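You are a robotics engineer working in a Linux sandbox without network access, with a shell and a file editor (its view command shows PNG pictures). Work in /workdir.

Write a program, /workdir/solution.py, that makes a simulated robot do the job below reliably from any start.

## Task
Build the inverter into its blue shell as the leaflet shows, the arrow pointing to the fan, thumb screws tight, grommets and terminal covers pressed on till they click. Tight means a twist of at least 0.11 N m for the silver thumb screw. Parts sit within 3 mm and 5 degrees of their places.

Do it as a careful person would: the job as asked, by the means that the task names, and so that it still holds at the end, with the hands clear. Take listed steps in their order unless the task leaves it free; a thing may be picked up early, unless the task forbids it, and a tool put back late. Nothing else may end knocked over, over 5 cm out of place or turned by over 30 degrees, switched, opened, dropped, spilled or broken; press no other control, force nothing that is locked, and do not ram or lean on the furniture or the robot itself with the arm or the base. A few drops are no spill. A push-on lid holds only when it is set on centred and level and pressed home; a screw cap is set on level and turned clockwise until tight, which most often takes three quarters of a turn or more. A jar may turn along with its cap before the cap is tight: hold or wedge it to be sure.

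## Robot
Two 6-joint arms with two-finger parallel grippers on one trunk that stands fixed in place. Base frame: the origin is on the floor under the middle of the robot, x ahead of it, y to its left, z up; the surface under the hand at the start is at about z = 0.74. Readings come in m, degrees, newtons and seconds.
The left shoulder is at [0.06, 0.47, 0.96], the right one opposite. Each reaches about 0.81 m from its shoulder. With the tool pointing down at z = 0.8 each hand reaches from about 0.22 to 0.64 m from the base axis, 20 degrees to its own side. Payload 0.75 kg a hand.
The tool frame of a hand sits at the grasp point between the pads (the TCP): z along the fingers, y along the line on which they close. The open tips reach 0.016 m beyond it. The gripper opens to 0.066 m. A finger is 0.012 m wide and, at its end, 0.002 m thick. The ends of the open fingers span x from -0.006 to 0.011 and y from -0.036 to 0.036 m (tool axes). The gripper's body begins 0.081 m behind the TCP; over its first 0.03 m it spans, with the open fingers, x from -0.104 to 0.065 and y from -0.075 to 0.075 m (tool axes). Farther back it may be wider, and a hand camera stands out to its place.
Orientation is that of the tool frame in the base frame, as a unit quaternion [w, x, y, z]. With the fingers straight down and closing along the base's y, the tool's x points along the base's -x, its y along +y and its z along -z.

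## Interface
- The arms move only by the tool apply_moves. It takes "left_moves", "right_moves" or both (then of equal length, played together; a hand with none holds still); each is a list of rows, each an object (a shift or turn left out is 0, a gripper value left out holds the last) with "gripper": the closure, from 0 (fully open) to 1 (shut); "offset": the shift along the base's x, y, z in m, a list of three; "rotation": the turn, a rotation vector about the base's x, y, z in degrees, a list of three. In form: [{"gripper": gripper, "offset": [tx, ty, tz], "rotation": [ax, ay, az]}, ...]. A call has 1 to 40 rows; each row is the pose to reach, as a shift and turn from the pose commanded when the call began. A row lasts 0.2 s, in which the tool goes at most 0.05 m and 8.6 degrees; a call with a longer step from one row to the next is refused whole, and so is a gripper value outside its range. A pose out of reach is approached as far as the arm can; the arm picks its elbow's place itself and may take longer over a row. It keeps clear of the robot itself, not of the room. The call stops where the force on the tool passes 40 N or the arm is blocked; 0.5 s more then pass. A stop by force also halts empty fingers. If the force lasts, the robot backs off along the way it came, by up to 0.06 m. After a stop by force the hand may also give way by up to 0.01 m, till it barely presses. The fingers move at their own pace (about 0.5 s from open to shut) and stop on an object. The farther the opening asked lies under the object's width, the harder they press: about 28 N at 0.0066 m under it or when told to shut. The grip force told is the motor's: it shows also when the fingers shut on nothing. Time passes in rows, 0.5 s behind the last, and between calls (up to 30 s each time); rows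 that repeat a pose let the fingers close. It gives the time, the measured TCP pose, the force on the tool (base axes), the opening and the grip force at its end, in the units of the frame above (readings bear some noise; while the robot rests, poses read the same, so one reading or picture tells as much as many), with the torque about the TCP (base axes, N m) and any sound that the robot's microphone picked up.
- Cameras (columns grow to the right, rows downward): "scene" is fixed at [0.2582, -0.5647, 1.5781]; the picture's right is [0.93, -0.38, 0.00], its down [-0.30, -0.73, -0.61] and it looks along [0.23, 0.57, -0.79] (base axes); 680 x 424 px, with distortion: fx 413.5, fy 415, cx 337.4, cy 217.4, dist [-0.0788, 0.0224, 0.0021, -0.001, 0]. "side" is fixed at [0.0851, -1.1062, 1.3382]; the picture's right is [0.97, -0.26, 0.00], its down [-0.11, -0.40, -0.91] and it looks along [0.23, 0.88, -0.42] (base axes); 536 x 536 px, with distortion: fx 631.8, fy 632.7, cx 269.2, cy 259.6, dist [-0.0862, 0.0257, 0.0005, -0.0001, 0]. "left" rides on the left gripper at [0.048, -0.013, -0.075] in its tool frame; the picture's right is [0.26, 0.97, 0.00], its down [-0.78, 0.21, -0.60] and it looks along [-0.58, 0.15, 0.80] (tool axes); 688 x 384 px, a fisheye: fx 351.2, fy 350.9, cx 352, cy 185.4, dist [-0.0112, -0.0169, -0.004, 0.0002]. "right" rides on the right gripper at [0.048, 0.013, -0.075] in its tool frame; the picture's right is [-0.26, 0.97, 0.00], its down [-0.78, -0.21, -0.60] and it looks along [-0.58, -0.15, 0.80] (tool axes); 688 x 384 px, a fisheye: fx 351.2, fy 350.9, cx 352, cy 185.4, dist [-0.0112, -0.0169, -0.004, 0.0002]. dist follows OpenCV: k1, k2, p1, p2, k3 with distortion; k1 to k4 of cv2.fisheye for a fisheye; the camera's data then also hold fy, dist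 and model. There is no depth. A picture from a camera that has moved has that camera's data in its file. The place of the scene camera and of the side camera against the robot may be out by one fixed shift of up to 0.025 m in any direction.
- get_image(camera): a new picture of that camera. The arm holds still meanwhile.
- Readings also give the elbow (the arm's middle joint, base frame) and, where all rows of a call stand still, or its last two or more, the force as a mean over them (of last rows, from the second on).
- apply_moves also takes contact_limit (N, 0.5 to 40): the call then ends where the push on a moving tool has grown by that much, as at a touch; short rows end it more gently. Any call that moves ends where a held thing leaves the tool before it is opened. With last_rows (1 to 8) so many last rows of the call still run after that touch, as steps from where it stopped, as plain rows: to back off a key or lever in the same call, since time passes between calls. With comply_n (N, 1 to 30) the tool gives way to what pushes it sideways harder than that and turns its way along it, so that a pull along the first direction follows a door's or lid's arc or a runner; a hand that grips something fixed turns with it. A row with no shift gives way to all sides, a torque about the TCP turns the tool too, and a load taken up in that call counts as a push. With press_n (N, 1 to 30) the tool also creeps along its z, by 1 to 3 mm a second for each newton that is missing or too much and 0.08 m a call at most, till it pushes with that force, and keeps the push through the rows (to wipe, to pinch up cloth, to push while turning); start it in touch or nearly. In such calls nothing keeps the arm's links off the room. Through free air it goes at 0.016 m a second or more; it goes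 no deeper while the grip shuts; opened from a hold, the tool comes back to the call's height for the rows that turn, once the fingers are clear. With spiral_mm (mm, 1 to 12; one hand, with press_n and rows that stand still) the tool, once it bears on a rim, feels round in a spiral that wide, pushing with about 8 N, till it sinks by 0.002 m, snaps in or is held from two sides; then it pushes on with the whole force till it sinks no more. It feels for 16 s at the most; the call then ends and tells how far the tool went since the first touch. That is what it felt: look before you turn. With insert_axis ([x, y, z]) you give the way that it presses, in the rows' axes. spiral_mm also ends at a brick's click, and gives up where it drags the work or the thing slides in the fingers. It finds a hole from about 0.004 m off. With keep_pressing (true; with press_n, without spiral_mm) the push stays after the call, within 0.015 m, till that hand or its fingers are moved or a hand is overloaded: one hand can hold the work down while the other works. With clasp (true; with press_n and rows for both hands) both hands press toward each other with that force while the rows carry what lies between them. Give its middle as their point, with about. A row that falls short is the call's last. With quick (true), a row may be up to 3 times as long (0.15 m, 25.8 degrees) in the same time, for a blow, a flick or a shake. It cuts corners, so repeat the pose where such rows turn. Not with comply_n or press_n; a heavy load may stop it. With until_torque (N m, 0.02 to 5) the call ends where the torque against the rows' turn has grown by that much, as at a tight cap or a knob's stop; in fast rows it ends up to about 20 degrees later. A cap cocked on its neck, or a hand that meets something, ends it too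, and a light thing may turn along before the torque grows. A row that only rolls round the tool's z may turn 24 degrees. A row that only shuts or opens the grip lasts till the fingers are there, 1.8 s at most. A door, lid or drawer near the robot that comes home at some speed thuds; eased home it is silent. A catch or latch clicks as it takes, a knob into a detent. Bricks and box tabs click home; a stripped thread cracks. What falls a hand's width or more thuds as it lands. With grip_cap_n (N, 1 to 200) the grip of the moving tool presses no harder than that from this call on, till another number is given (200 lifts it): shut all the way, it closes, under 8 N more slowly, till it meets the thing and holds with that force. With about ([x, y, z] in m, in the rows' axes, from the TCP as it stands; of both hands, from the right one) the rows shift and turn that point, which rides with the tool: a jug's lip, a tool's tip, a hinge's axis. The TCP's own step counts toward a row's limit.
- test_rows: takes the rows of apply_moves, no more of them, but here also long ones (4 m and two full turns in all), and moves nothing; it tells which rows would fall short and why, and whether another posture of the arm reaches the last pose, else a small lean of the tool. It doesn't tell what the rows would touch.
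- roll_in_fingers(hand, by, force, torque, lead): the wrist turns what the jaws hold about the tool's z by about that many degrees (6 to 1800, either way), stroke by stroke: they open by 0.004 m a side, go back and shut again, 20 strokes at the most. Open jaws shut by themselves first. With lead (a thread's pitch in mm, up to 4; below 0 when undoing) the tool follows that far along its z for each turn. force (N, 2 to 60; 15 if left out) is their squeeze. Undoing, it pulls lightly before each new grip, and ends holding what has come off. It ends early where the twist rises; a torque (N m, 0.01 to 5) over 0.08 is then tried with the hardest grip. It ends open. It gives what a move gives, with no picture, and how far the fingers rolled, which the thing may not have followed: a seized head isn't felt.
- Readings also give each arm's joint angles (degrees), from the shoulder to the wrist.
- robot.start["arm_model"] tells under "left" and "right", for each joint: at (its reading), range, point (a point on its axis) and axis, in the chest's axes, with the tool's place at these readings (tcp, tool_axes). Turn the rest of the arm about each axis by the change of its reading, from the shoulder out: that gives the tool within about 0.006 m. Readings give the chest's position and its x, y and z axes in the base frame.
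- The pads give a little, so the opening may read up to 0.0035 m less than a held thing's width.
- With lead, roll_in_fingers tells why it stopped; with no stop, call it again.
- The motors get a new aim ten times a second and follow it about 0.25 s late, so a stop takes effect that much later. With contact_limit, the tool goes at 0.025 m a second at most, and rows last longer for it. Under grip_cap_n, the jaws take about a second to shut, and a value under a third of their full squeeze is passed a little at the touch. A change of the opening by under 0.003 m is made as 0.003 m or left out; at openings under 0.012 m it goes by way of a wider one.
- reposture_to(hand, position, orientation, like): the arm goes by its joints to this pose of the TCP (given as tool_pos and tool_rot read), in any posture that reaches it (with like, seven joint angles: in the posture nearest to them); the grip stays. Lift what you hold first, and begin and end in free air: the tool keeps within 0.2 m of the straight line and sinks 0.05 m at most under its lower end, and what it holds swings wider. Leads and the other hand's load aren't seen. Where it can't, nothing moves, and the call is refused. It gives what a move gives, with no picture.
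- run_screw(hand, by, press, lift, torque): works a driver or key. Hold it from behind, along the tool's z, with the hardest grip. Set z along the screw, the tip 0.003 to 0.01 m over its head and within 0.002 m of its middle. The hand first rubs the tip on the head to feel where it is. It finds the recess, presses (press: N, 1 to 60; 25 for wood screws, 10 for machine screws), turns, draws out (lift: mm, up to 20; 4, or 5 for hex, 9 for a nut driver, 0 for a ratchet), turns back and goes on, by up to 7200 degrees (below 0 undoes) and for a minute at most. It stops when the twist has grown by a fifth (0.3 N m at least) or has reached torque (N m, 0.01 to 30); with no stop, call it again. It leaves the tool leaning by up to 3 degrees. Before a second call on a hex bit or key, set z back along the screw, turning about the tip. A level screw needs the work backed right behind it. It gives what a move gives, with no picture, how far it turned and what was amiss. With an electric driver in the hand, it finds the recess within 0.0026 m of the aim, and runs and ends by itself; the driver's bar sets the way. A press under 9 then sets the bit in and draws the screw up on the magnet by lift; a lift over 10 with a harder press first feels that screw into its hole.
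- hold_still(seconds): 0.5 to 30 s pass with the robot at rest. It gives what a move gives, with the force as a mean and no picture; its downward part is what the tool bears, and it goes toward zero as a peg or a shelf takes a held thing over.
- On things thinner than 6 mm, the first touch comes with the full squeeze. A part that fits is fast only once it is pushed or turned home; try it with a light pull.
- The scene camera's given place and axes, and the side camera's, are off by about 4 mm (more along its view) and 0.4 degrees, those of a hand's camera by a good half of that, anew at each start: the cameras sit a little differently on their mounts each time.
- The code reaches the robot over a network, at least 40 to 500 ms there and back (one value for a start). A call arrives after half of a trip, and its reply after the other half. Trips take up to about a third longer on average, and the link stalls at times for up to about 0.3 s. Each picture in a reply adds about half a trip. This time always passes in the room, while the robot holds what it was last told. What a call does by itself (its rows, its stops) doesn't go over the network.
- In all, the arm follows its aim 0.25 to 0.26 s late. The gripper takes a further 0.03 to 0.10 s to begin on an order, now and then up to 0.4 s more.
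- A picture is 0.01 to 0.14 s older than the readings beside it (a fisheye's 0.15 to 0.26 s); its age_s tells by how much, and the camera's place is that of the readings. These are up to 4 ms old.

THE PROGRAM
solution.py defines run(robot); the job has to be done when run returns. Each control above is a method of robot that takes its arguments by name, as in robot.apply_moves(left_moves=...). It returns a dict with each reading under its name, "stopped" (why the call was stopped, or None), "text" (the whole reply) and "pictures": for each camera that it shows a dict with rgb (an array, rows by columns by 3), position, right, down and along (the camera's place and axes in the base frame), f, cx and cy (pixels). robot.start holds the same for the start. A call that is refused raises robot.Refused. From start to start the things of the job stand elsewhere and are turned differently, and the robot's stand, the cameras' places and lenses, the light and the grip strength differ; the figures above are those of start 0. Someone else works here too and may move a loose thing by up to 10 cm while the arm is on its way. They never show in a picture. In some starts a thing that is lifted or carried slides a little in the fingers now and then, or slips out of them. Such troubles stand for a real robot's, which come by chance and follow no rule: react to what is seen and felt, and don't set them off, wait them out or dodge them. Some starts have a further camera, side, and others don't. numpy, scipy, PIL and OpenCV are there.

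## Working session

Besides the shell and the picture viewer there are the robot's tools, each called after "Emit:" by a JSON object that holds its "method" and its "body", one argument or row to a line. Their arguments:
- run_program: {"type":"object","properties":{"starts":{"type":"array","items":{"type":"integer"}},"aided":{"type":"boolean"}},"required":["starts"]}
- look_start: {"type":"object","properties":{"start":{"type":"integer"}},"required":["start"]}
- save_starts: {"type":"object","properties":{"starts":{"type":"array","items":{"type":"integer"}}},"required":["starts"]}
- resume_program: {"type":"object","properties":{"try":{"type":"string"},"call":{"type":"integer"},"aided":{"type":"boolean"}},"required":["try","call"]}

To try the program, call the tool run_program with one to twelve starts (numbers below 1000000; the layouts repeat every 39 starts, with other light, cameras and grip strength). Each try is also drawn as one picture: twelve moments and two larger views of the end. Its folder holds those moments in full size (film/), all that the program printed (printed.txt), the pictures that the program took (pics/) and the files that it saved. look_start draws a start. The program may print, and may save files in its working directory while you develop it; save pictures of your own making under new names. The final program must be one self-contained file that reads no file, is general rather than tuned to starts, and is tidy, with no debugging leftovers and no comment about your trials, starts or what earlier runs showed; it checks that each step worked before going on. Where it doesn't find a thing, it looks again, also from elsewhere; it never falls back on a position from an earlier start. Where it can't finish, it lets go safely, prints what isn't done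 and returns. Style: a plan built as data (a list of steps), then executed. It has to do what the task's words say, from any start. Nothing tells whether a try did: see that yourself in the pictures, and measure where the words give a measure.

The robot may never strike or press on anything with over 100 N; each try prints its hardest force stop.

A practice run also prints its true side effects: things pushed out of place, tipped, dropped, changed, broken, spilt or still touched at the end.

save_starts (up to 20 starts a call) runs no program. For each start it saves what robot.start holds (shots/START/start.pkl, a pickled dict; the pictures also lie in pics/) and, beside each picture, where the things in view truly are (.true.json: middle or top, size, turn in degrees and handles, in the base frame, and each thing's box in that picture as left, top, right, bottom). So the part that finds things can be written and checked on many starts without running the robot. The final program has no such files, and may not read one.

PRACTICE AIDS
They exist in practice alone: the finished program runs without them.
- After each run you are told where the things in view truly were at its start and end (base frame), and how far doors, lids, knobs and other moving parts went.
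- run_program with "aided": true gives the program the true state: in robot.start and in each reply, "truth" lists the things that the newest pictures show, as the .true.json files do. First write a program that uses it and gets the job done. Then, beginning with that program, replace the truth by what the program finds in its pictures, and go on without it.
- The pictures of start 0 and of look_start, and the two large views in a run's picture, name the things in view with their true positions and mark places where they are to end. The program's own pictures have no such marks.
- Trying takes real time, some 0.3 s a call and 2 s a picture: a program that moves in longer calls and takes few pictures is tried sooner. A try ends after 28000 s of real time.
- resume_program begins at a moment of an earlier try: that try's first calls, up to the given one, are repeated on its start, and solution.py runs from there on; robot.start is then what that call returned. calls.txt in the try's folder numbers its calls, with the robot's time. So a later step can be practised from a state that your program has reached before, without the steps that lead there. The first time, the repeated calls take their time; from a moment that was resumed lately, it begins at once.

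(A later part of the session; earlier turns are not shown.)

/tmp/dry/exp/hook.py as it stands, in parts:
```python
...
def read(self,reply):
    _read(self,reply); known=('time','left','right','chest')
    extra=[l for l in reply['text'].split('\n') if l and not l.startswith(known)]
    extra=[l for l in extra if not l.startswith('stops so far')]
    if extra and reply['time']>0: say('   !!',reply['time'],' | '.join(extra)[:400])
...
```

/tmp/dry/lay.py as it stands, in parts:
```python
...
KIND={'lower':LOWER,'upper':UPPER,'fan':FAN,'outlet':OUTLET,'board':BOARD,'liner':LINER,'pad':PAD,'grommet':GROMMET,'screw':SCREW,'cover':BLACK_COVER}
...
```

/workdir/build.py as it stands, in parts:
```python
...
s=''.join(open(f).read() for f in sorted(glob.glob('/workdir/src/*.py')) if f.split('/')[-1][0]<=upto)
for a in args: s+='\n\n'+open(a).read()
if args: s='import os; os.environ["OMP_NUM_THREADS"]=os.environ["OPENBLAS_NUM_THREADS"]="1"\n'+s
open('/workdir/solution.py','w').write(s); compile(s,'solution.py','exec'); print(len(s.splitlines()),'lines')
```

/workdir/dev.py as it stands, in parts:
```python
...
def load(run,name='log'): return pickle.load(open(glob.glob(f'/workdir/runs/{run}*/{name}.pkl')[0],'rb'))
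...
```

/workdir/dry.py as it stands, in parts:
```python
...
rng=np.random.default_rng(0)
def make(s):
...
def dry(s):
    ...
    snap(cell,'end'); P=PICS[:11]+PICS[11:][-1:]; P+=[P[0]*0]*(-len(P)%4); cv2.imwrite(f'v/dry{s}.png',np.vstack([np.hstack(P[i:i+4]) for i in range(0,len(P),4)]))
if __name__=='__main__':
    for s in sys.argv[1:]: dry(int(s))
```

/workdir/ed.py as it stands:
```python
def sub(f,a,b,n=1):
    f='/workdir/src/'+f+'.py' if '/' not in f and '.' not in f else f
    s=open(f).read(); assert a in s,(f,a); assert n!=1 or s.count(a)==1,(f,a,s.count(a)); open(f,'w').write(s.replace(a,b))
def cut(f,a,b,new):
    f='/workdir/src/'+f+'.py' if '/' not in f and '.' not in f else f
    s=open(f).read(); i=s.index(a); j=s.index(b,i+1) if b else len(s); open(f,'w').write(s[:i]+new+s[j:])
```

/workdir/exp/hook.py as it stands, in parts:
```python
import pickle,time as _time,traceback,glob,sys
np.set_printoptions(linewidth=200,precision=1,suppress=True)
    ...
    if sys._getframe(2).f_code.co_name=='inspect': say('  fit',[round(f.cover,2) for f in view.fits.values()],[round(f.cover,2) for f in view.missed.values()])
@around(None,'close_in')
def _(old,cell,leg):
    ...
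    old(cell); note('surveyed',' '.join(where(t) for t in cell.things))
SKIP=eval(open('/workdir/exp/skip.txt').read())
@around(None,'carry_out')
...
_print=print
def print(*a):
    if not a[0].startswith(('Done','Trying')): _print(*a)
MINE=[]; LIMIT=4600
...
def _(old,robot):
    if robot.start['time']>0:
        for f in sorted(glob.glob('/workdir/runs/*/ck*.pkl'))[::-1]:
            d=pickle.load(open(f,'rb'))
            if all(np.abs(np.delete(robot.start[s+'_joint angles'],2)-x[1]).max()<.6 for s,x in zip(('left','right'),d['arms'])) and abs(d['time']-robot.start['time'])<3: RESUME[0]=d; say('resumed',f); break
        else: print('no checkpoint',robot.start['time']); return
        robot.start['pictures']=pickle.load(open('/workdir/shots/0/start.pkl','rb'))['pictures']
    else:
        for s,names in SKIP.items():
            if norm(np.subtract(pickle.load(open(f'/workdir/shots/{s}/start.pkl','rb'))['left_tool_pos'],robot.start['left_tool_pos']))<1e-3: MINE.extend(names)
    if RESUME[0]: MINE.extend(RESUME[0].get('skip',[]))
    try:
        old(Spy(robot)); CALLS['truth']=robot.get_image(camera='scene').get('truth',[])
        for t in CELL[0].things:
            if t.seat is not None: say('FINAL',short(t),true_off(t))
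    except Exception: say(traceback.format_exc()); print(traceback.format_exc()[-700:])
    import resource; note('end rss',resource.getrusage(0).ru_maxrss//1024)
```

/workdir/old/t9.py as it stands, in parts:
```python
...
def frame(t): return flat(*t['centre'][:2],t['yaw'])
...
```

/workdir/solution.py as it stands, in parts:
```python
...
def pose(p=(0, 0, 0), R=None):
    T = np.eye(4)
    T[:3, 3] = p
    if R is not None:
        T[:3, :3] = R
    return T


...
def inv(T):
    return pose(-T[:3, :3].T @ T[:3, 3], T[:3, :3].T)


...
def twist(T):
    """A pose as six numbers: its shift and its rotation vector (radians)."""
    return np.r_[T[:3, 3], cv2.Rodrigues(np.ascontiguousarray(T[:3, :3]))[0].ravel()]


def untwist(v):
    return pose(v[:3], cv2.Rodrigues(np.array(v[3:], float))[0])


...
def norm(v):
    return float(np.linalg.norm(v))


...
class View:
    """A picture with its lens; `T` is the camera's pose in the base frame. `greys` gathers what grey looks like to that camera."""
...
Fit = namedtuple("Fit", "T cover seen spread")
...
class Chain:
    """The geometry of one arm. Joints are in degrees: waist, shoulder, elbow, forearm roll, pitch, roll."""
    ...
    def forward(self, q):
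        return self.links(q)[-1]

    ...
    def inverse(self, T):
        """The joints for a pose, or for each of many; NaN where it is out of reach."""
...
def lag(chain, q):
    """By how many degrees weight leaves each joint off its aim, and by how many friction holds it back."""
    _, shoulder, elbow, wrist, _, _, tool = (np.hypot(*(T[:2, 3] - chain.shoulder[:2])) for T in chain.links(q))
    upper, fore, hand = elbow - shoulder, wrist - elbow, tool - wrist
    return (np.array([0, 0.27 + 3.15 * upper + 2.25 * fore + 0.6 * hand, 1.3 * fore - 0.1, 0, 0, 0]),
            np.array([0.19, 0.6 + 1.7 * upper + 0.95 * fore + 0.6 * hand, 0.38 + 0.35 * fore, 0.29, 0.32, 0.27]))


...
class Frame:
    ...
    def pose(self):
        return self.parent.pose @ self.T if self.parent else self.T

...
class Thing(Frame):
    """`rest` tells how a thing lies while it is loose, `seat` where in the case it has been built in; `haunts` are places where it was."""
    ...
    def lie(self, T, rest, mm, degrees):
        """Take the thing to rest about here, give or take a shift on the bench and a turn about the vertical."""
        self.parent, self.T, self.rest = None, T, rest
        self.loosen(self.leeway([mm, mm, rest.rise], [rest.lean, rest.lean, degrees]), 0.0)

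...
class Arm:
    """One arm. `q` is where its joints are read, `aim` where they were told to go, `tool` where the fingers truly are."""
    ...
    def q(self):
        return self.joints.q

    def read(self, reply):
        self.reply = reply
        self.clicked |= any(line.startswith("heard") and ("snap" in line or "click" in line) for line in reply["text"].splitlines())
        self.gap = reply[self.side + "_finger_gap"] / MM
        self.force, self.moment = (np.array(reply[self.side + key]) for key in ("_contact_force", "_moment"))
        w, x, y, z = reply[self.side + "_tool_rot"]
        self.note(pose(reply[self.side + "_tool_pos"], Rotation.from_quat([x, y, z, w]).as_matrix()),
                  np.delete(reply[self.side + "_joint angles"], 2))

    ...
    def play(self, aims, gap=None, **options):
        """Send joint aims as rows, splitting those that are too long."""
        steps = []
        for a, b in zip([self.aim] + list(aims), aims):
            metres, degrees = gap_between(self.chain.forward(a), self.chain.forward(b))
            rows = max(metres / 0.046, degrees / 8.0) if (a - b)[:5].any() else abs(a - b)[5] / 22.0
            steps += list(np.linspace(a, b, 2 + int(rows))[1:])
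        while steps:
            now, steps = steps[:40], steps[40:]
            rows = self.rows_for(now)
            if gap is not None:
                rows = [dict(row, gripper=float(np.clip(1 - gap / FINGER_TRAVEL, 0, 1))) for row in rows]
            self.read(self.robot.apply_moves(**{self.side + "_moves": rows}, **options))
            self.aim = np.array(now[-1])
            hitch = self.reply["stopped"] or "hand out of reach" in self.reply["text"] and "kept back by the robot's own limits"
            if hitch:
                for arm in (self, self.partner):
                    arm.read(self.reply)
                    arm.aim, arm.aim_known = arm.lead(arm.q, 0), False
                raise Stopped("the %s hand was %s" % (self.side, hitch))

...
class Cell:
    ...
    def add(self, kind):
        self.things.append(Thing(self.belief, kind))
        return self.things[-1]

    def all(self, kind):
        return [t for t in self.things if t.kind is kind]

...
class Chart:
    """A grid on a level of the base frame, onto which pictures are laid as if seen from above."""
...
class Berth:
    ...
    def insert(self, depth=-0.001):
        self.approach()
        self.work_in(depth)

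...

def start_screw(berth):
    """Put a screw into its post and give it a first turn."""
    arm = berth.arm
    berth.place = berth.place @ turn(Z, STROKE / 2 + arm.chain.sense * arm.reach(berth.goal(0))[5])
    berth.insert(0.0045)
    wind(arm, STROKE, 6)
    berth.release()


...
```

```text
    ~~~^^^^^^^^^^^^^^^^^^^^^^^^^^^^^^^^^^^^^^^^^^^^^^^^^^^^^^^^^^^^^^^^^^^^^^^^^^^^^^^^^^^^^^^^^^^^^^^^^^^^^^^^^^^^^^^^^^^^^^^^^^^^^^^^^^^^^^^^^^^^^^^^^^^^^^^^^^^^^^^^^^^^^^^^^^^^^^^^^^^^^^^^^^^^^^^^^^^^^^^^^^^
  File "solution.py", line 2605, in say
    def say(*a): print(*a,file=LOG); LOG.flush()
                 ~~~~~^^^^^^^^^^^^^
TypeError: print() got an unexpected keyword argument 'file'

During handling of the above exception, another exception occurred:

Traceback (most recent call last):
  File "solution.py", line 2643, in <lambda>
    new=lambda *a,**k: f(old,*a,**k)
                       ~^^^^^^^^^^^^
  File "solution.py", line 2793, in _
    except Exception: say(traceback.format_exc()); print(traceback.format_exc()[-700:])
                      ~~~^^^^^^^^^^^^^^^^^^^^^^^^
  File "solution.py", line 2605, in say
    def say(*a): print(*a,file=LOG); LOG.flush()
                 ~~~~~^^^^^^^^^^^^^
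TypeError: print() got an unexpected keyword argument 'file'

start 1: the program crashed; ended at 7 s after 4 calls; force stops 0; side effects: none; picture: runs/034_start1/film.png
truly, at the start (base frame, m): blue lower shell middle [0.457, 0.06, 0.769], turned -118.0 degrees; pale green insulating liner middle [0.425, 0.345, 0.758], turned -90.0 degrees; tested circuit board middle [0.269, 0.406, 0.764], turned 167.0 degrees; pink thermal pad middle [0.496, 0.344, 0.752], turned -93.0 degrees; blue finned upper shell middle [0.351, -0.376, 0.761], turned -24.0 degrees; black fan end middle [0.47, -0.149, 0.771], turned 180.0 degrees; black outlet end middle [0.47, -0.22, 0.77], turned 0.0 degrees; black rubber grommet middle [0.588, 0.224, 0.749], turned 79.0 degrees; silver thumb screw middle [0.275, 0.265, 0.747], turned 48.0 degrees; black rubber grommet middle [0.31, -0.007, 0.749], turned -132.0 degrees; silver thumb screw middle [0.294, -0.258, 0.747], turned 25.0 degrees; black rubber grommet middle [0.292, -0.186, 0.749], turned -103.0 degrees; silver thumb screw middle [0.31, -0.118, 0.747], turned 16.0 degrees; black rubber grommet middle [0.301, 0.037, 0.749], turned 69.0 degrees; silver thumb screw middle [0.318, 0.244, 0.747], turned -14.0 degrees; black terminal cover middle [0.359, -0.129, 0.749], turned 55.0 degrees
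truly, at the end (base frame, m): blue lower shell middle [0.457, 0.06, 0.769], turned -118.0 degrees; pale green insulating liner middle [0.425, 0.345, 0.758], turned -90.0 degrees; tested circuit board middle [0.269, 0.406, 0.764], turned 167.0 degrees; pink thermal pad middle [0.496, 0.344, 0.752], turned -93.0 degrees; blue finned upper shell middle [0.351, -0.376, 0.761], turned -24.0 degrees; black fan end middle [0.47, -0.149, 0.771], turned 180.0 degrees; black outlet end middle [0.47, -0.22, 0.77], turned 0.0 degrees; black rubber grommet middle [0.588, 0.224, 0.749], turned 79.0 degrees; silver thumb screw middle [0.275, 0.265, 0.747], turned 48.0 degrees; black rubber grommet middle [0.31, -0.007, 0.749], turned -132.0 degrees; silver thumb screw middle [0.294, -0.258, 0.747], turned 25.0 degrees; black rubber grommet middle [0.292, -0.186, 0.749], turned -103.0 degrees; silver thumb screw middle [0.31, -0.118, 0.747], turned 16.0 degrees; black rubber grommet middle [0.301, 0.037, 0.749], turned 69.0 degrees; silver thumb screw middle [0.318, 0.244, 0.747], turned -14.0 degrees; black terminal cover middle [0.359, -0.129, 0.749], turned 55.0 degrees
Traceback (most recent call last):
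  File "solution.py", line 2790, in _
    old(Spy(robot)); CALLS['truth']=robot.get_image(camera='scene').get('truth',[])
    ~~~^^^^^^^^^^^^
  File "solution.py", line 2589, in run
    survey(cell)
    ~~~~~~^^^^^^
  File "solution.py", line 2643, in <lambda>
    new=lambda *a,**k: f(old,*a,**k)
                       ~^^^^^^^^^^^^
  File "solution.py", line 2755, in _
    old(cell); note('surveyed',' '.join(where(t) for t in cell.things))
    ~~~^^^^^^
  File "solution.py", line 1609, in survey
    views = tour(cell)
  File "solution.py", line 1531, in tour
    views.append(cell.look_at((x, -y * arm.chain.sense, TABLE), 0.25, arms=[arm]))
                 ~~~~~~~~~~~~^^^^^^^^^^^^^^^^^^^^^^^^^^^^^^^^^^^^^^^^^^^^^^^^^^^^
  File "solution.py", line 1311, in look_at
    return self.observe(arm, *doubted)
           ~~~~~~~~~~~~^^^^^^^^^^^^^^^
  File "solution.py", line 2643, in <lambda>
    new=lambda *a,**k: f(old,*a,**k)
                       ~^^^^^^^^^^^^
  File "solution.py", line 2651, in _
    say(f' o{COUNT[0]} {arm.side[0]} '+' '.join(f'{short(t)}:{f.cover:.2f}/{mv(t):.1f}' for t,f in v.fits.items())+' | '+' '.join(f'{short(t)}:{f.cover:.2f}({f.seen})' for t,f in v.missed.items() if f.seen>12))
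    ~~~^^^^^^^^^^^^^^^^^^^^^^^^^^^^^^^^^^^^^^^^^^^^^^^^^^^^^^^^^^^^^^^^^^^^^^^^^^^^^^^^^^^^^^^^^^^^^^^^^^^^^^^^^^^^^^^^^^^^^^^^^^^^^^^^^^^^^^^^^^^^^^^^^^^^^^^^^^^^^^^^^^^^^^^^^^^^^^^^^^^^^^^^^^^^^^^^^^^^^^^^^^^
  File "solution.py", line 2605, in say
    def say(*a): print(*a,file=LOG); LOG.flush()
                 ~~~~~^^^^^^^^^^^^^
TypeError: print() got an unexpected keyword argument 'file'

During handling of the above exception, another exception occurred:

Traceback (most recent call last):
  File "solution.py", line 2643, in <lambda>
    new=lambda *a,**k: f(old,*a,**k)
                       ~^^^^^^^^^^^^
  File "solution.py", line 2793, in _
    except Exception: say(traceback.format_exc()); print(traceback.format_exc()[-700:])
                      ~~~^^^^^^^^^^^^^^^^^^^^^^^^
  File "solution.py", line 2605, in say
    def say(*a): print(*a,file=LOG); LOG.flush()
                 ~~~~~^^^^^^^^^^^^^
TypeError: print() got an unexpected keyword argument 'file'

start 2: the program crashed; ended at 6 s after 4 calls; force stops 0; side effects: none; picture: runs/034_start2/film.png
truly, at the start (base frame, m): blue lower shell middle [0.554, 0.019, 0.769], turned 97.0 degrees; pale green insulating liner middle [0.475, 0.295, 0.758], turned -90.0 degrees; tested circuit board middle [0.331, 0.354, 0.764], turned 179.0 degrees; pink thermal pad middle [0.557, 0.293, 0.758], turned -86.0 degrees; blue finned upper shell middle [0.367, -0.339, 0.761], turned -88.0 degrees; black fan end middle [0.52, -0.198, 0.771], turned -180.0 degrees; black outlet end middle [0.52, -0.27, 0.77], turned 0.0 degrees; black rubber grommet middle [0.439, 0.076, 0.749], turned 33.0 degrees; silver thumb screw middle [0.386, 0.107, 0.747], turned 177.0 degrees; black rubber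 grommet middle [0.514, 0.185, 0.749], turned -157.0 degrees; silver thumb screw middle [0.405, -0.182, 0.747], turned -24.0 degrees; black rubber grommet middle [0.422, -0.094, 0.749], turned 115.0 degrees; silver thumb screw middle [0.281, 0.147, 0.747], turned -41.0 degrees; black rubber grommet middle [0.36, 0.198, 0.749], turned 175.0 degrees; silver thumb screw middle [0.417, -0.04, 0.747], turned -16.0 degrees; black terminal cover middle [0.704, -0.251, 0.749], turned -102.0 degrees
truly, at the end (base frame, m): blue lower shell middle [0.554, 0.019, 0.769], turned 97.0 degrees; pale green insulating liner middle [0.475, 0.295, 0.758], turned -90.0 degrees; tested circuit board middle [0.331, 0.354, 0.764], turned 179.0 degrees; pink thermal pad middle [0.557, 0.293, 0.758], turned -86.0 degrees; blue finned upper shell middle [0.367, -0.339, 0.761], turned -88.0 degrees; black fan end middle [0.52, -0.198, 0.771], turned -180.0 degrees; black outlet end middle [0.52, -0.27, 0.77], turned 0.0 degrees; black rubber grommet middle [0.439, 0.076, 0.749], turned 33.0 degrees; silver thumb screw middle [0.386, 0.107, 0.747], turned 177.0 degrees; black rubber grommet middle [0.514, 0.185, 0.749], turned -157.0 degrees; silver thumb screw middle [0.405, -0.182, 0.747], turned -24.0 degrees; black rubber grommet middle [0.422, -0.094, 0.749], turned 115.0 degrees; silver thumb screw middle [0.281, 0.147, 0.747], turned -41.0 degrees; black rubber grommet middle [0.36, 0.198, 0.749], turned 175.0 degrees; silver thumb screw middle [0.417, -0.04, 0.747], turned -16.0 degrees; black terminal cover middle [0.704, -0.251, 0.749], turned -102.0 degrees
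Traceback (most recent call last):
  File "solution.py", line 2790, in _
    old(Spy(robot)); CALLS['truth']=robot.get_image(camera='scene').get('truth',[])
    ~~~^^^^^^^^^^^^
  File "solution.py", line 2589, in run
    survey(cell)
    ~~~~~~^^^^^^
  File "solution.py", line 2643, in <lambda>
    new=lambda *a,**k: f(old,*a,**k)
                       ~^^^^^^^^^^^^
  File "solution.py", line 2755, in _
    old(cell); note('surveyed',' '.join(where(t) for t in cell.things))
    ~~~^^^^^^
  File "solution.py", line 1609, in survey
    views = tour(cell)
  File "solution.py", line 1531, in tour
    views.append(cell.look_at((x, -y * arm.chain.sense, TABLE), 0.25, arms=[arm]))
                 ~~~~~~~~~~~~^^^^^^^^^^^^^^^^^^^^^^^^^^^^^^^^^^^^^^^^^^^^^^^^^^^^
  File "solution.py", line 1311, in look_at
    return self.observe(arm, *doubted)
           ~~~~~~~~~~~~^^^^^^^^^^^^^^^
  File "solution.py", line 2643, in <lambda>
    new=lambda *a,**k: f(old,*a,**k)
                       ~^^^^^^^^^^^^
  File "solution.py", line 2651, in _
    say(f' o{COUNT[0]} {arm.side[0]} '+' '.join(f'{short(t)}:{f.cover:.2f}/{mv(t):.1f}' for t,f in v.fits.items())+' | '+' '.join(f'{short(t)}:{f.cover:.2f}({f.seen})' for t,f in v.missed.items() if f.seen>12))
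    ~~~^^^^^^^^^^^^^^^^^^^^^^^^^^^^^^^^^^^^^^^^^^^^^^^^^^^^^^^^^^^^^^^^^^^^^^^^^^^^^^^^^^^^^^^^^^^^^^^^^^^^^^^^^^^^^^^^^^^^^^^^^^^^^^^^^^^^^^^^^^^^^^^^^^^^^^^^^^^^^^^^^^^^^^^^^^^^^^^^^^^^^^^^^^^^^^^^^^^^^^^^^^^
  File "solution.py", line 2605, in say
    def say(*a): print(*a,file=LOG); LOG.flush()
                 ~~~~~^^^^^^^^^^^^^
TypeError: print() got an unexpected keyword argument 'file'

During handling of the above exception, another exception occurred:

Traceback (most recent call last):
  File "solution.py", line 2643, in <lambda>
    new=lambda *a,**k: f(old,*a,**k)
                       ~^^^^^^^^^^^^
  File "solution.py", line 2793, in _
    except Exception: say(traceback.format_exc()); print(traceback.format_exc()[-700:])
                      ~~~^^^^^^^^^^^^^^^^^^^^^^^^
  File "solution.py", line 2605, in say
    def say(*a): print(*a,file=LOG); LOG.flush()
                 ~~~~~^^^^^^^^^^^^^
TypeError: print() got an unexpected keyword argument 'file'

start 6: the program crashed; ended at 6 s after 4 calls; force stops 0; side effects: none; picture: runs/034_start6/film.png
truly, at the start (base frame, m): blue lower shell middle [0.44, 0.129, 0.769], turned 87.0 degrees; pale green insulating liner middle [0.475, 0.395, 0.758], turned -90.0 degrees; tested circuit board middle [0.35, 0.469, 0.764], turned 6.0 degrees; pink thermal pad middle [0.555, 0.394, 0.758], turned -90.0 degrees; blue finned upper shell middle [0.31, -0.187, 0.761], turned -88.0 degrees; black fan end middle [0.52, -0.099, 0.771], turned 180.0 degrees; black outlet end middle [0.52, -0.17, 0.77], turned 0.0 degrees; black rubber grommet middle [0.309, 0.349, 0.749], turned 127.0 degrees; silver thumb screw middle [0.276, 0.14, 0.747], turned 21.0 degrees; black rubber grommet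 middle [0.565, 0.231, 0.749], turned -113.0 degrees; silver thumb screw middle [0.288, 0.103, 0.747], turned -54.0 degrees; black rubber grommet middle [0.651, 0.334, 0.749], turned 121.0 degrees; silver thumb screw middle [0.552, 0.12, 0.747], turned -76.0 degrees; black rubber grommet middle [0.579, 0.028, 0.749], turned 72.0 degrees; silver thumb screw middle [0.434, -0.05, 0.747], turned -106.0 degrees; black terminal cover middle [0.393, -0.187, 0.749], turned 63.0 degrees
truly, at the end (base frame, m): blue lower shell middle [0.44, 0.129, 0.769], turned 87.0 degrees; pale green insulating liner middle [0.475, 0.395, 0.758], turned -90.0 degrees; tested circuit board middle [0.35, 0.469, 0.764], turned 6.0 degrees; pink thermal pad middle [0.555, 0.394, 0.758], turned -90.0 degrees; blue finned upper shell middle [0.31, -0.187, 0.761], turned -88.0 degrees; black fan end middle [0.52, -0.099, 0.771], turned 180.0 degrees; black outlet end middle [0.52, -0.17, 0.77], turned 0.0 degrees; black rubber grommet middle [0.309, 0.349, 0.749], turned 127.0 degrees; silver thumb screw middle [0.276, 0.14, 0.747], turned 21.0 degrees; black rubber grommet middle [0.565, 0.231, 0.749], turned -113.0 degrees; silver thumb screw middle [0.288, 0.103, 0.747], turned -54.0 degrees; black rubber grommet middle [0.651, 0.334, 0.749], turned 121.0 degrees; silver thumb screw middle [0.552, 0.12, 0.747], turned -76.0 degrees; black rubber grommet middle [0.579, 0.028, 0.749], turned 72.0 degrees; silver thumb screw middle [0.434, -0.05, 0.747], turned -106.0 degrees; black terminal cover middle [0.393, -0.187, 0.749], turned 63.0 degrees
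Traceback (most recent call last):
  File "solution.py", line 2790, in _
    old(Spy(robot)); CALLS['truth']=robot.get_image(camera='scene').get('truth',[])
    ~~~^^^^^^^^^^^^
  File "solution.py", line 2589, in run
    survey(cell)
    ~~~~~~^^^^^^
  File "solution.py", line 2643, in <lambda>
    new=lambda *a,**k: f(old,*a,**k)
                       ~^^^^^^^^^^^^
  File "solution.py", line 2755, in _
    old(cell); note('surveyed',' '.join(where(t) for t in cell.things))
    ~~~^^^^^^
  File "solution.py", line 1609, in survey
    views = tour(cell)
  File "solution.py", line 1531, in tour
    views.append(cell.look_at((x, -y * arm.chain.sense, TABLE), 0.25, arms=[arm]))
                 ~~~~~~~~~~~~^^^^^^^^^^^^^^^^^^^^^^^^^^^^^^^^^^^^^^^^^^^^^^^^^^^^
  File "solution.py", line 1311, in look_at
    return self.observe(arm, *doubted)
           ~~~~~~~~~~~~^^^^^^^^^^^^^^^
  File "solution.py", line 2643, in <lambda>
    new=lambda *a,**k: f(old,*a,**k)
                       ~^^^^^^^^^^^^
  File "solution.py", line 2651, in _
    say(f' o{COUNT[0]} {arm.side[0]} '+' '.join(f'{short(t)}:{f.cover:.2f}/{mv(t):.1f}' for t,f in v.fits.items())+' | '+' '.join(f'{short(t)}:{f.cover:.2f}({f.seen})' for t,f in v.missed.items() if f.seen>12))
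    ~~~^^^^^^^^^^^^^^^^^^^^^^^^^^^^^^^^^^^^^^^^^^^^^^^^^^^^^^^^^^^^^^^^^^^^^^^^^^^^^^^^^^^^^^^^^^^^^^^^^^^^^^^^^^^^^^^^^^^^^^^^^^^^^^^^^^^^^^^^^^^^^^^^^^^^^^^^^^^^^^^^^^^^^^^^^^^^^^^^^^^^^^^^^^^^^^^^^^^^^^^^^^^
  File "solution.py", line 2605, in say
    def say(*a): print(*a,file=LOG); LOG.flush()
                 ~~~~~^^^^^^^^^^^^^
TypeError: print() got an unexpected keyword argument 'file'

During handling of the above exception, another exception occurred:

Traceback (most recent call last):
  File "solution.py", line 2643, in <lambda>
    new=lambda *a,**k: f(old,*a,**k)
                       ~^^^^^^^^^^^^
  File "solution.py", line 2793, in _
    except Exception: say(traceback.format_exc()); print(traceback.format_exc()[-700:])
                      ~~~^^^^^^^^^^^^^^^^^^^^^^^^
  File "solution.py", line 2605, in say
    def say(*a): print(*a,file=LOG); LOG.flush()
                 ~~~~~^^^^^^^^^^^^^
TypeError: print() got an unexpected keyword argument 'file'

start 21: the program crashed; ended at 7 s after 4 calls; force stops 0; side effects: none; picture: runs/034_start21/film.png
truly, at the start (base frame, m): blue lower shell middle [0.44, 0.165, 0.769], turned -78.0 degrees; pale green insulating liner middle [0.425, 0.395, 0.758], turned -90.0 degrees; tested circuit board middle [0.323, 0.475, 0.764], turned -3.0 degrees; pink thermal pad middle [0.509, 0.398, 0.758], turned -93.0 degrees; blue finned upper shell middle [0.303, -0.192, 0.761], turned -86.0 degrees; black fan end middle [0.47, -0.099, 0.771], turned 180.0 degrees; black outlet end middle [0.47, -0.17, 0.77], turned 0.0 degrees; black rubber grommet middle [0.215, 0.339, 0.749], turned -62.0 degrees; silver thumb screw middle [0.226, 0.386, 0.747], turned -79.0 degrees; black rubber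 grommet middle [0.273, 0.34, 0.749], turned -134.0 degrees; silver thumb screw middle [0.583, 0.186, 0.747], turned 176.0 degrees; black rubber grommet middle [0.308, 0.166, 0.749], turned 38.0 degrees; silver thumb screw middle [0.593, 0.075, 0.747], turned 55.0 degrees; black rubber grommet middle [0.219, -0.043, 0.749], turned 17.0 degrees; silver thumb screw middle [0.288, 0.066, 0.747], turned 141.0 degrees; black terminal cover middle [0.554, -0.186, 0.749], turned -118.0 degrees
truly, at the end (base frame, m): blue lower shell middle [0.44, 0.165, 0.769], turned -78.0 degrees; pale green insulating liner middle [0.425, 0.395, 0.758], turned -90.0 degrees; tested circuit board middle [0.323, 0.475, 0.764], turned -3.0 degrees; pink thermal pad middle [0.509, 0.398, 0.758], turned -93.0 degrees; blue finned upper shell middle [0.303, -0.192, 0.761], turned -86.0 degrees; black fan end middle [0.47, -0.099, 0.771], turned 180.0 degrees; black outlet end middle [0.47, -0.17, 0.77], turned 0.0 degrees; black rubber grommet middle [0.215, 0.339, 0.749], turned -62.0 degrees; silver thumb screw middle [0.226, 0.386, 0.747], turned -79.0 degrees; black rubber grommet middle [0.273, 0.34, 0.749], turned -134.0 degrees; silver thumb screw middle [0.583, 0.186, 0.747], turned 176.0 degrees; black rubber grommet middle [0.308, 0.166, 0.749], turned 38.0 degrees; silver thumb screw middle [0.593, 0.075, 0.747], turned 55.0 degrees; black rubber grommet middle [0.219, -0.043, 0.749], turned 17.0 degrees; silver thumb screw middle [0.288, 0.066, 0.747], turned 141.0 degrees; black terminal cover middle [0.554, -0.186, 0.749], turned -118.0 degrees
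Traceback (most recent call last):
  File "solution.py", line 2790, in _
    old(Spy(robot)); CALLS['truth']=robot.get_image(camera='scene').get('truth',[])
    ~~~^^^^^^^^^^^^
  File "solution.py", line 2589, in run
    survey(cell)
    ~~~~~~^^^^^^
  File "solution.py", line 2643, in <lambda>
    new=lambda *a,**k: f(old,*a,**k)
                       ~^^^^^^^^^^^^
  File "solution.py", line 2755, in _
    old(cell); note('surveyed',' '.join(where(t) for t in cell.things))
    ~~~^^^^^^
  File "solution.py", line 1609, in survey
    views = tour(cell)
  File "solution.py", line 1531, in tour
    views.append(cell.look_at((x, -y * arm.chain.sense, TABLE), 0.25, arms=[arm]))
                 ~~~~~~~~~~~~^^^^^^^^^^^^^^^^^^^^^^^^^^^^^^^^^^^^^^^^^^^^^^^^^^^^
  File "solution.py", line 1311, in look_at
    return self.observe(arm, *doubted)
           ~~~~~~~~~~~~^^^^^^^^^^^^^^^
  File "solution.py", line 2643, in <lambda>
    new=lambda *a,**k: f(old,*a,**k)
                       ~^^^^^^^^^^^^
  File "solution.py", line 2651, in _
    say(f' o{COUNT[0]} {arm.side[0]} '+' '.join(f'{short(t)}:{f.cover:.2f}/{mv(t):.1f}' for t,f in v.fits.items())+' | '+' '.join(f'{short(t)}:{f.cover:.2f}({f.seen})' for t,f in v.missed.items() if f.seen>12))
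    ~~~^^^^^^^^^^^^^^^^^^^^^^^^^^^^^^^^^^^^^^^^^^^^^^^^^^^^^^^^^^^^^^^^^^^^^^^^^^^^^^^^^^^^^^^^^^^^^^^^^^^^^^^^^^^^^^^^^^^^^^^^^^^^^^^^^^^^^^^^^^^^^^^^^^^^^^^^^^^^^^^^^^^^^^^^^^^^^^^^^^^^^^^^^^^^^^^^^^^^^^^^^^^
  File "solution.py", line 2605, in say
    def say(*a): print(*a,file=LOG); LOG.flush()
                 ~~~~~^^^^^^^^^^^^^
TypeError: print() got an unexpected keyword argument 'file'

During handling of the above exception, another exception occurred:

Traceback (most recent call last):
  File "solution.py", line 2643, in <lambda>
    new=lambda *a,**k: f(old,*a,**k)
                       ~^^^^^^^^^^^^
  File "solution.py", line 2793, in _
    except Exception: say(traceback.format_exc()); print(traceback.format_exc()[-700:])
                      ~~~^^^^^^^^^^^^^^^^^^^^^^^^
  File "solution.py", line 2605, in say
    def say(*a): print(*a,file=LOG); LOG.flush()
                 ~~~~~^^^^^^^^^^^^^
TypeError: print() got an unexpected keyword argument 'file'
```

```bash
cd /workdir && rm -rf runs/034_* && cat > /tmp/e.py <<'EOF'
from ed import *
H='exp/hook.py'
sub(H,"def print(*a):\n    if not a[0].startswith(('Done','Trying')): _print(*a)","def print(*a,**k):\n    if k or not str(a[0]).startswith(('Done','Trying')): _print(*a,**k)")
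sub(H,"print(traceback.format_exc()[-700:])","print(traceback.format_exc()[-300:])")
EOF
PYTHONPATH=. python /tmp/e.py && python build.py exp/hook.py && cat lay.py | head -30 && cat > mock.py <<'EOF'
"""mock.py START [fault-rate]: run solution.py on an ideal robot, with no real vision, to catch plain errors"""
import os,sys,pickle,types,time,tempfile
os.environ["OMP_NUM_THREADS"]=os.environ["OPENBLAS_NUM_THREADS"]="1"
sys.path.insert(0,'/workdir'); S=int(sys.argv[1]); RATE=float(sys.argv[2]) if len(sys.argv)>2 else 0
import dry; ref=dry.make(S); os.makedirs('/tmp/mock',exist_ok=True); os.chdir('/tmp/mock')
src=open('/workdir/solution.py').read(); cutat=src.find('import pickle,time as _time'); G={'__name__':'sol'}
exec(compile(src[:cutat] if cutat>0 else src,'solution.py','exec'),G)
import numpy as np
g=types.SimpleNamespace(**G); rng=np.random.default_rng(S); KIND={k.name:k for k in G.values() if isinstance(k,g.Kind)}; ST={}
class Robot:
    class Refused(Exception): pass
    def __init__(s):
        s.start=pickle.load(open(f'/workdir/shots/{S}/start.pkl','rb')); s.t=0; s.ch={k:g.Chain(k) for k in('left','right')}
        s.q={k:np.delete(s.start[k+'_joint angles'],2) for k in s.ch}; s.cmd={k:s.ch[k].forward(s.q[k]) for k in s.ch}; s.gap={k:66. for k in s.ch}; s.turned=0
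    def reply(s,text=''):
        r=dict(time=s.t,stopped=None,text=text,pictures=s.start['pictures'])
        for k,c in s.ch.items():
            T=c.forward(s.q[k]); x,y,z,w=g.Rotation.from_matrix(T[:3,:3]).as_quat()
            r.update({k+'_tool_pos':T[:3,3],k+'_tool_rot':[w,x,y,z],k+'_joint angles':np.insert(s.q[k],2,0),k+'_finger_gap':s.gap[k]/1e3,k+'_contact_force':[0,0,0],k+'_moment':[0,0,.16*(s.turned>900)]})
        return r
    def go(s,k,T):
        a=s.ch[k].inverse(T)
        if np.isnan(a[0]): return 'hand out of reach'
        s.cmd[k]=T; s.q[k]=a+g.lag(s.ch[k],a)[0]+rng.normal(size=6)*.03; return ''
    def apply_moves(s,**kw):
        (key,rows),=[(a,b) for a,b in kw.items() if a.endswith('_moves')]; k=key[:-6]; T0=s.cmd[k]; last=T0; assert 0<len(rows)<=40; q5=s.q[k][5]
        for r in rows:
            T=g.pose(T0[:3,3]+r['offset'],g.untwist(np.r_[0,0,0,np.radians(r['rotation'])])[:3,:3]@T0[:3,:3]); v=g.twist(g.inv(last)@T); last=T
            assert g.norm(v[:3])<=.05 and np.degrees(g.norm(v[3:]))<=(24 if g.norm(v[:5])<1e-5 else 8.6),v
        text=s.go(k,T); s.t+=.2*len(rows)+.8
        if s.gap[k]<14: s.turned+=abs(s.q[k][5]-q5)*(len(rows)<20 and g.norm(T[:3,3]-T0[:3,3])<.001)
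        if 'gripper' in rows[-1]: s.gap[k]=66*(1-rows[-1]['gripper']); s.gap[k]=s.gap[k] or ST.get('w',0)
        f=sys._getframe(); names=[]
        while f: names.append(f.f_code.co_name); f=f.f_back
        if 'start_screw' in names: s.turned=0
        if 'press' in names and 'poke' in names: text+='heard a click'
        r=s.reply(text)
        if rng.random()<RATE: r['stopped']='stopped by chance'; s.cmd[k]=s.ch[k].forward(s.q[k]-g.lag(s.ch[k],s.q[k])[0])
        return r
    def reposture_to(s,hand,position,orientation,like):
        w,x,y,z=orientation; s.t+=3; return s.reply(s.go(hand,g.pose(position,g.Rotation.from_quat([x,y,z,w]).as_matrix())))
    def get_image(s,camera): s.t+=.5; return s.reply()
def survey(cell):
    for t in ref.things:
        k=KIND[t.name]; cell.add(k).lie(t.pose,k.rests[[r is t.rest for r in t.kind.rests].index(True)],1,1)
    cell.bounds=ref.bounds
def measure(view,frame,shape,*a,**k): return g.Fit(frame.pose,1.,100,None),rng.random()>RATE
def find(cell,views,kind,*a):
    for t in cell.all(kind):
        if t.lost: t.lie(*ST[t],1,1)
    return True
def close_in(cell,leg,old=G['close_in']):
    ST['w']=(leg.grasp.width or 14)-.8
    if leg.thing.rest: ST[leg.thing]=leg.thing.pose,leg.thing.rest
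    old(cell,leg)
def lose(self,old=g.Thing.lose):
    if self.rest and not self.parent: ST[self]=self.pose,self.rest
    old(self)
def yielding(self,force,point,old=g.Arm.yielding): return old(self,force,point)*.05
G.update(survey=survey,measure=measure,find=find,close_in=close_in); g.Thing.lose=lose; g.Arm.yielding=yielding
g.Chart.share=lambda self,*a,**k: np.ones(self.points.shape[:2],np.float32)
def take(self,picture):
    v=g.View(picture); v.arm,v.reply,v.q,v.frame,v.T=self,self.reply,self.q,self.camera,self.camera.pose; return v
g.Arm.take=take
if cutat>0:
    exec(compile('\n'*src[:cutat].count('\n')+src[cutat:],'solution.py','exec'),G); G['pickle']=types.SimpleNamespace(dump=lambda *a:0,load=pickle.load); G['LIMIT']=1e9
    if os.environ.get('ALL'): G['SKIP']={}
R=Robot(); t0=time.time(); G['run'](R); print(f'mock {S}: robot {R.t:.0f} s, real {time.time()-t0:.0f} s')
EOF
timeout 550 python mock.py 3; grep -c . /tmp/mock/log.txt; grep "TROUBLE\|STEP\|Error" /tmp/mock/log.txt | cut -c1-200 | head -30
```

```text
2794 lines
from dev import *
from tab import truth
exec(open('exp/aid.py').read().split('KINDS=')[0])
KIND={'lower':LOWER,'upper':UPPER,'fan':FAN,'outlet':OUTLET,'board':BOARD,'liner':LINER,'pad':PAD,'grommet':GROMMET,'screw':SCREW,'cover':BLACK_COVER}
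def layout(s):
    out=[]
    for t in truth(s):
        k=[k for k in KIND if k in t['name']][0]; out.append((KIND[k],true_pose(t)))
    dx,dy=[T for k,T in out if k is LINER][0][:2,3]-(.475,.295)
    out+=[(STRIP,flat(.31+dx,.02+dy,90)),(RACK,flat(.52+dx,-.2385+dy)),(STAND,flat(.51+dx,.295+dy,-90))]
    return out,(dx,dy)
def draw(items,title='',sc=400):
    im=np.full((int(.72*sc),int(1.2*sc),3),235,np.uint8)
    px=lambda P:np.c_[(0.6-P[:,1])*sc,(0.85-P[:,0])*sc].round().astype(np.int32)
    col={'blue':(200,80,0),'green':(0,130,0),'pale':(150,220,200),'pink':(200,150,255),'black':(0,0,0),'silver':(128,128,128),'wood':(60,130,190),'red':(0,0,255),'yellow':(0,220,255)}
    for y in (.47,-.47):
        for r in (.585,.70): cv2.circle(im,tuple(map(int,px(np.array([[.06,y]]))[0])),int(r*sc),(190,190,190),1)
    for sh,T in sorted(items,key=lambda i:i[0].paints[0]!='wood'):
        for so in sh.solids:
            if so.paint in col and (so is sh.solids[0] or so.paint in('yellow','blue','red')): cv2.fillConvexPoly(im,cv2.convexHull(px(apply(T,so.corners))),col[so.paint])
            elif len(sh.solids)<=3 and so.paint=='any': cv2.polylines(im,[cv2.convexHull(px(apply(T,so.corners)))],True,(0,0,0))
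    cv2.putText(im,title,(4,14),0,.45,(0,0,200),1); cv2.rectangle(im,(0,0),(im.shape[1]-1,im.shape[0]-1),(0,0,0)); return im
if __name__=='__main__':
    ims=[]
    for s in range(39):
        L,d=layout(s); ims.append(draw([(k.shape,T) for k,T in L],f'{s} {d[0]:.2f},{d[1]:.2f} n={len(L)}',300))
    ims+=[ims[0]*0]
    cv2.imwrite('v/lay.png',np.vstack([np.hstack(ims[i:i+5]) for i in range(0,40,5)]))
FAILED thumb screw enough
mock 3: robot 3145 s, real 44 s
985
STEP grommet 388
STEP liner 435
STEP circuit board 483
STEP thermal pad 517
STEP fan end 567
STEP outlet end 725
STEP upper shell 771
   TROUBLE ('the thumb screw is not tight',) @ tighten < carry_out < run < <module>
   TROUBLE ('the thumb screw is not tight',) @ tighten < carry_out < run < <module>
   TROUBLE ('the thumb screw is not tight',) @ tighten < carry_out < run < <module>
   TROUBLE ('the thumb screw is not tight',) @ tighten < carry_out < run < <module>
   TROUBLE ('the thumb screw is not tight',) @ tighten < carry_out < run < <module>
   TROUBLE ('the thumb screw is not tight',) @ tighten < carry_out < run < <module>
STEP thumb screw 2886
STEP red cover 3007
STEP black cover 3136
```

```bash
cd /workdir && python - <<'EOF'
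s=open('mock.py').read()
s=s.replace("def measure(view,frame,shape,*a,**k): return","def measure(view,frame,shape,*a,**k):\n    if getattr(frame,'seat',None) is not None and frame.name=='thumb screw' and R.turned>900: frame.T[2,3]=frame.seat[2,3]\n    return")
open('mock.py','w').write(s)
EOF
timeout 500 python mock.py 2; grep "TROUBLE\|Error\|FINAL" /tmp/mock/log.txt | cut -c1-150 | head -5; cut -c1-20 v/dryall.txt | tail -2
```

```text
FAILED thumb screw enough
mock 2: robot 2756 s, real 29 s
   TROUBLE ('the thumb screw is not tight',) @ tighten < carry_out < run < <module>
   TROUBLE ('the thumb screw is not tight',) @ tighten < carry_out < run < <module>
   TROUBLE ('the thumb screw is not tight',) @ tighten < carry_out < run < <module>
   TROUBLE ('the thumb screw is not tight',) @ tighten < carry_out < run < <module>
   TROUBLE ('the thumb screw is not tight',) @ tighten < carry_out < run < <module>
1 252 N=3315 45s wor
2 252 N=4111 44s wor
```

```bash
cd /workdir && grep -A14 "bring scr. to seat" /tmp/mock/log.txt | grep -v "^ o" | cut -c1-150 | head -14; grep "wind\|head\|result scr" /tmp/mock/log.txt | sed -n '8,16p' | cut -c1-120
```

```text
== t=445 c=240 cpu=19 bring scr1 to seat [ 420.5 -150.4  808.5] q [  41.6   35.    84.7    0.    60.3 -140. ]
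 s n=2 left=0.55 [ 0.9  0.8  3.2  0.   0.3 -0.2]
 s n=0 left=0.55 [ 0.9  0.8  3.2  0.   0.3 -0.2]
  entered 0.01 [-0.  -0.3  7.7 -0.4  0.7 -0.2] F [0 0 0] gap 14.0
  sunk True [ 0.3 -0.1  4.8  0.  -0.1 -0.1] F [0 0 0] gap 14.0
  wind 280 0.000 0.000 gap 14.0 F [0 0 0]
 s n=1 left=0.24 [-0.1  0.1  0.1 -0.2  0.2 -0. ]
  head [0.  0.  5.3] 
  wind 280 0.000 0.000 gap 14.0 F [0 0 0]
  head [0.  0.  5.3] 
  wind 280 0.000 0.000 gap 14.0 F [0 0 0]
  head [0.  0.  5.3] 
  wind 280 0.000 0.000 gap 14.0 F [0 0 0]
  head [0.  0.  5.3] 
  wind 280 0.000 0.000 gap 14.0 F [0 0 0]
  head [0.  0.  5.3] 
  wind 280 0.000 0.000 gap 14.0 F [0 0 0]
  head [0.  0.  5.3] 
```

```bash
cd /workdir && sed -i 's/if s.gap\[k\]<14:/if s.gap[k]<15:/' mock.py && timeout 500 python mock.py 2; grep "TROUBLE\|Error\|end" /tmp/mock/log.txt | cut -c1-150 | tail -3
```

```text
mock 2: robot 954 s, real 24 s
STEP fan end 342
STEP outlet end 386
== t=953 c=517 cpu=25 end rss 218
```

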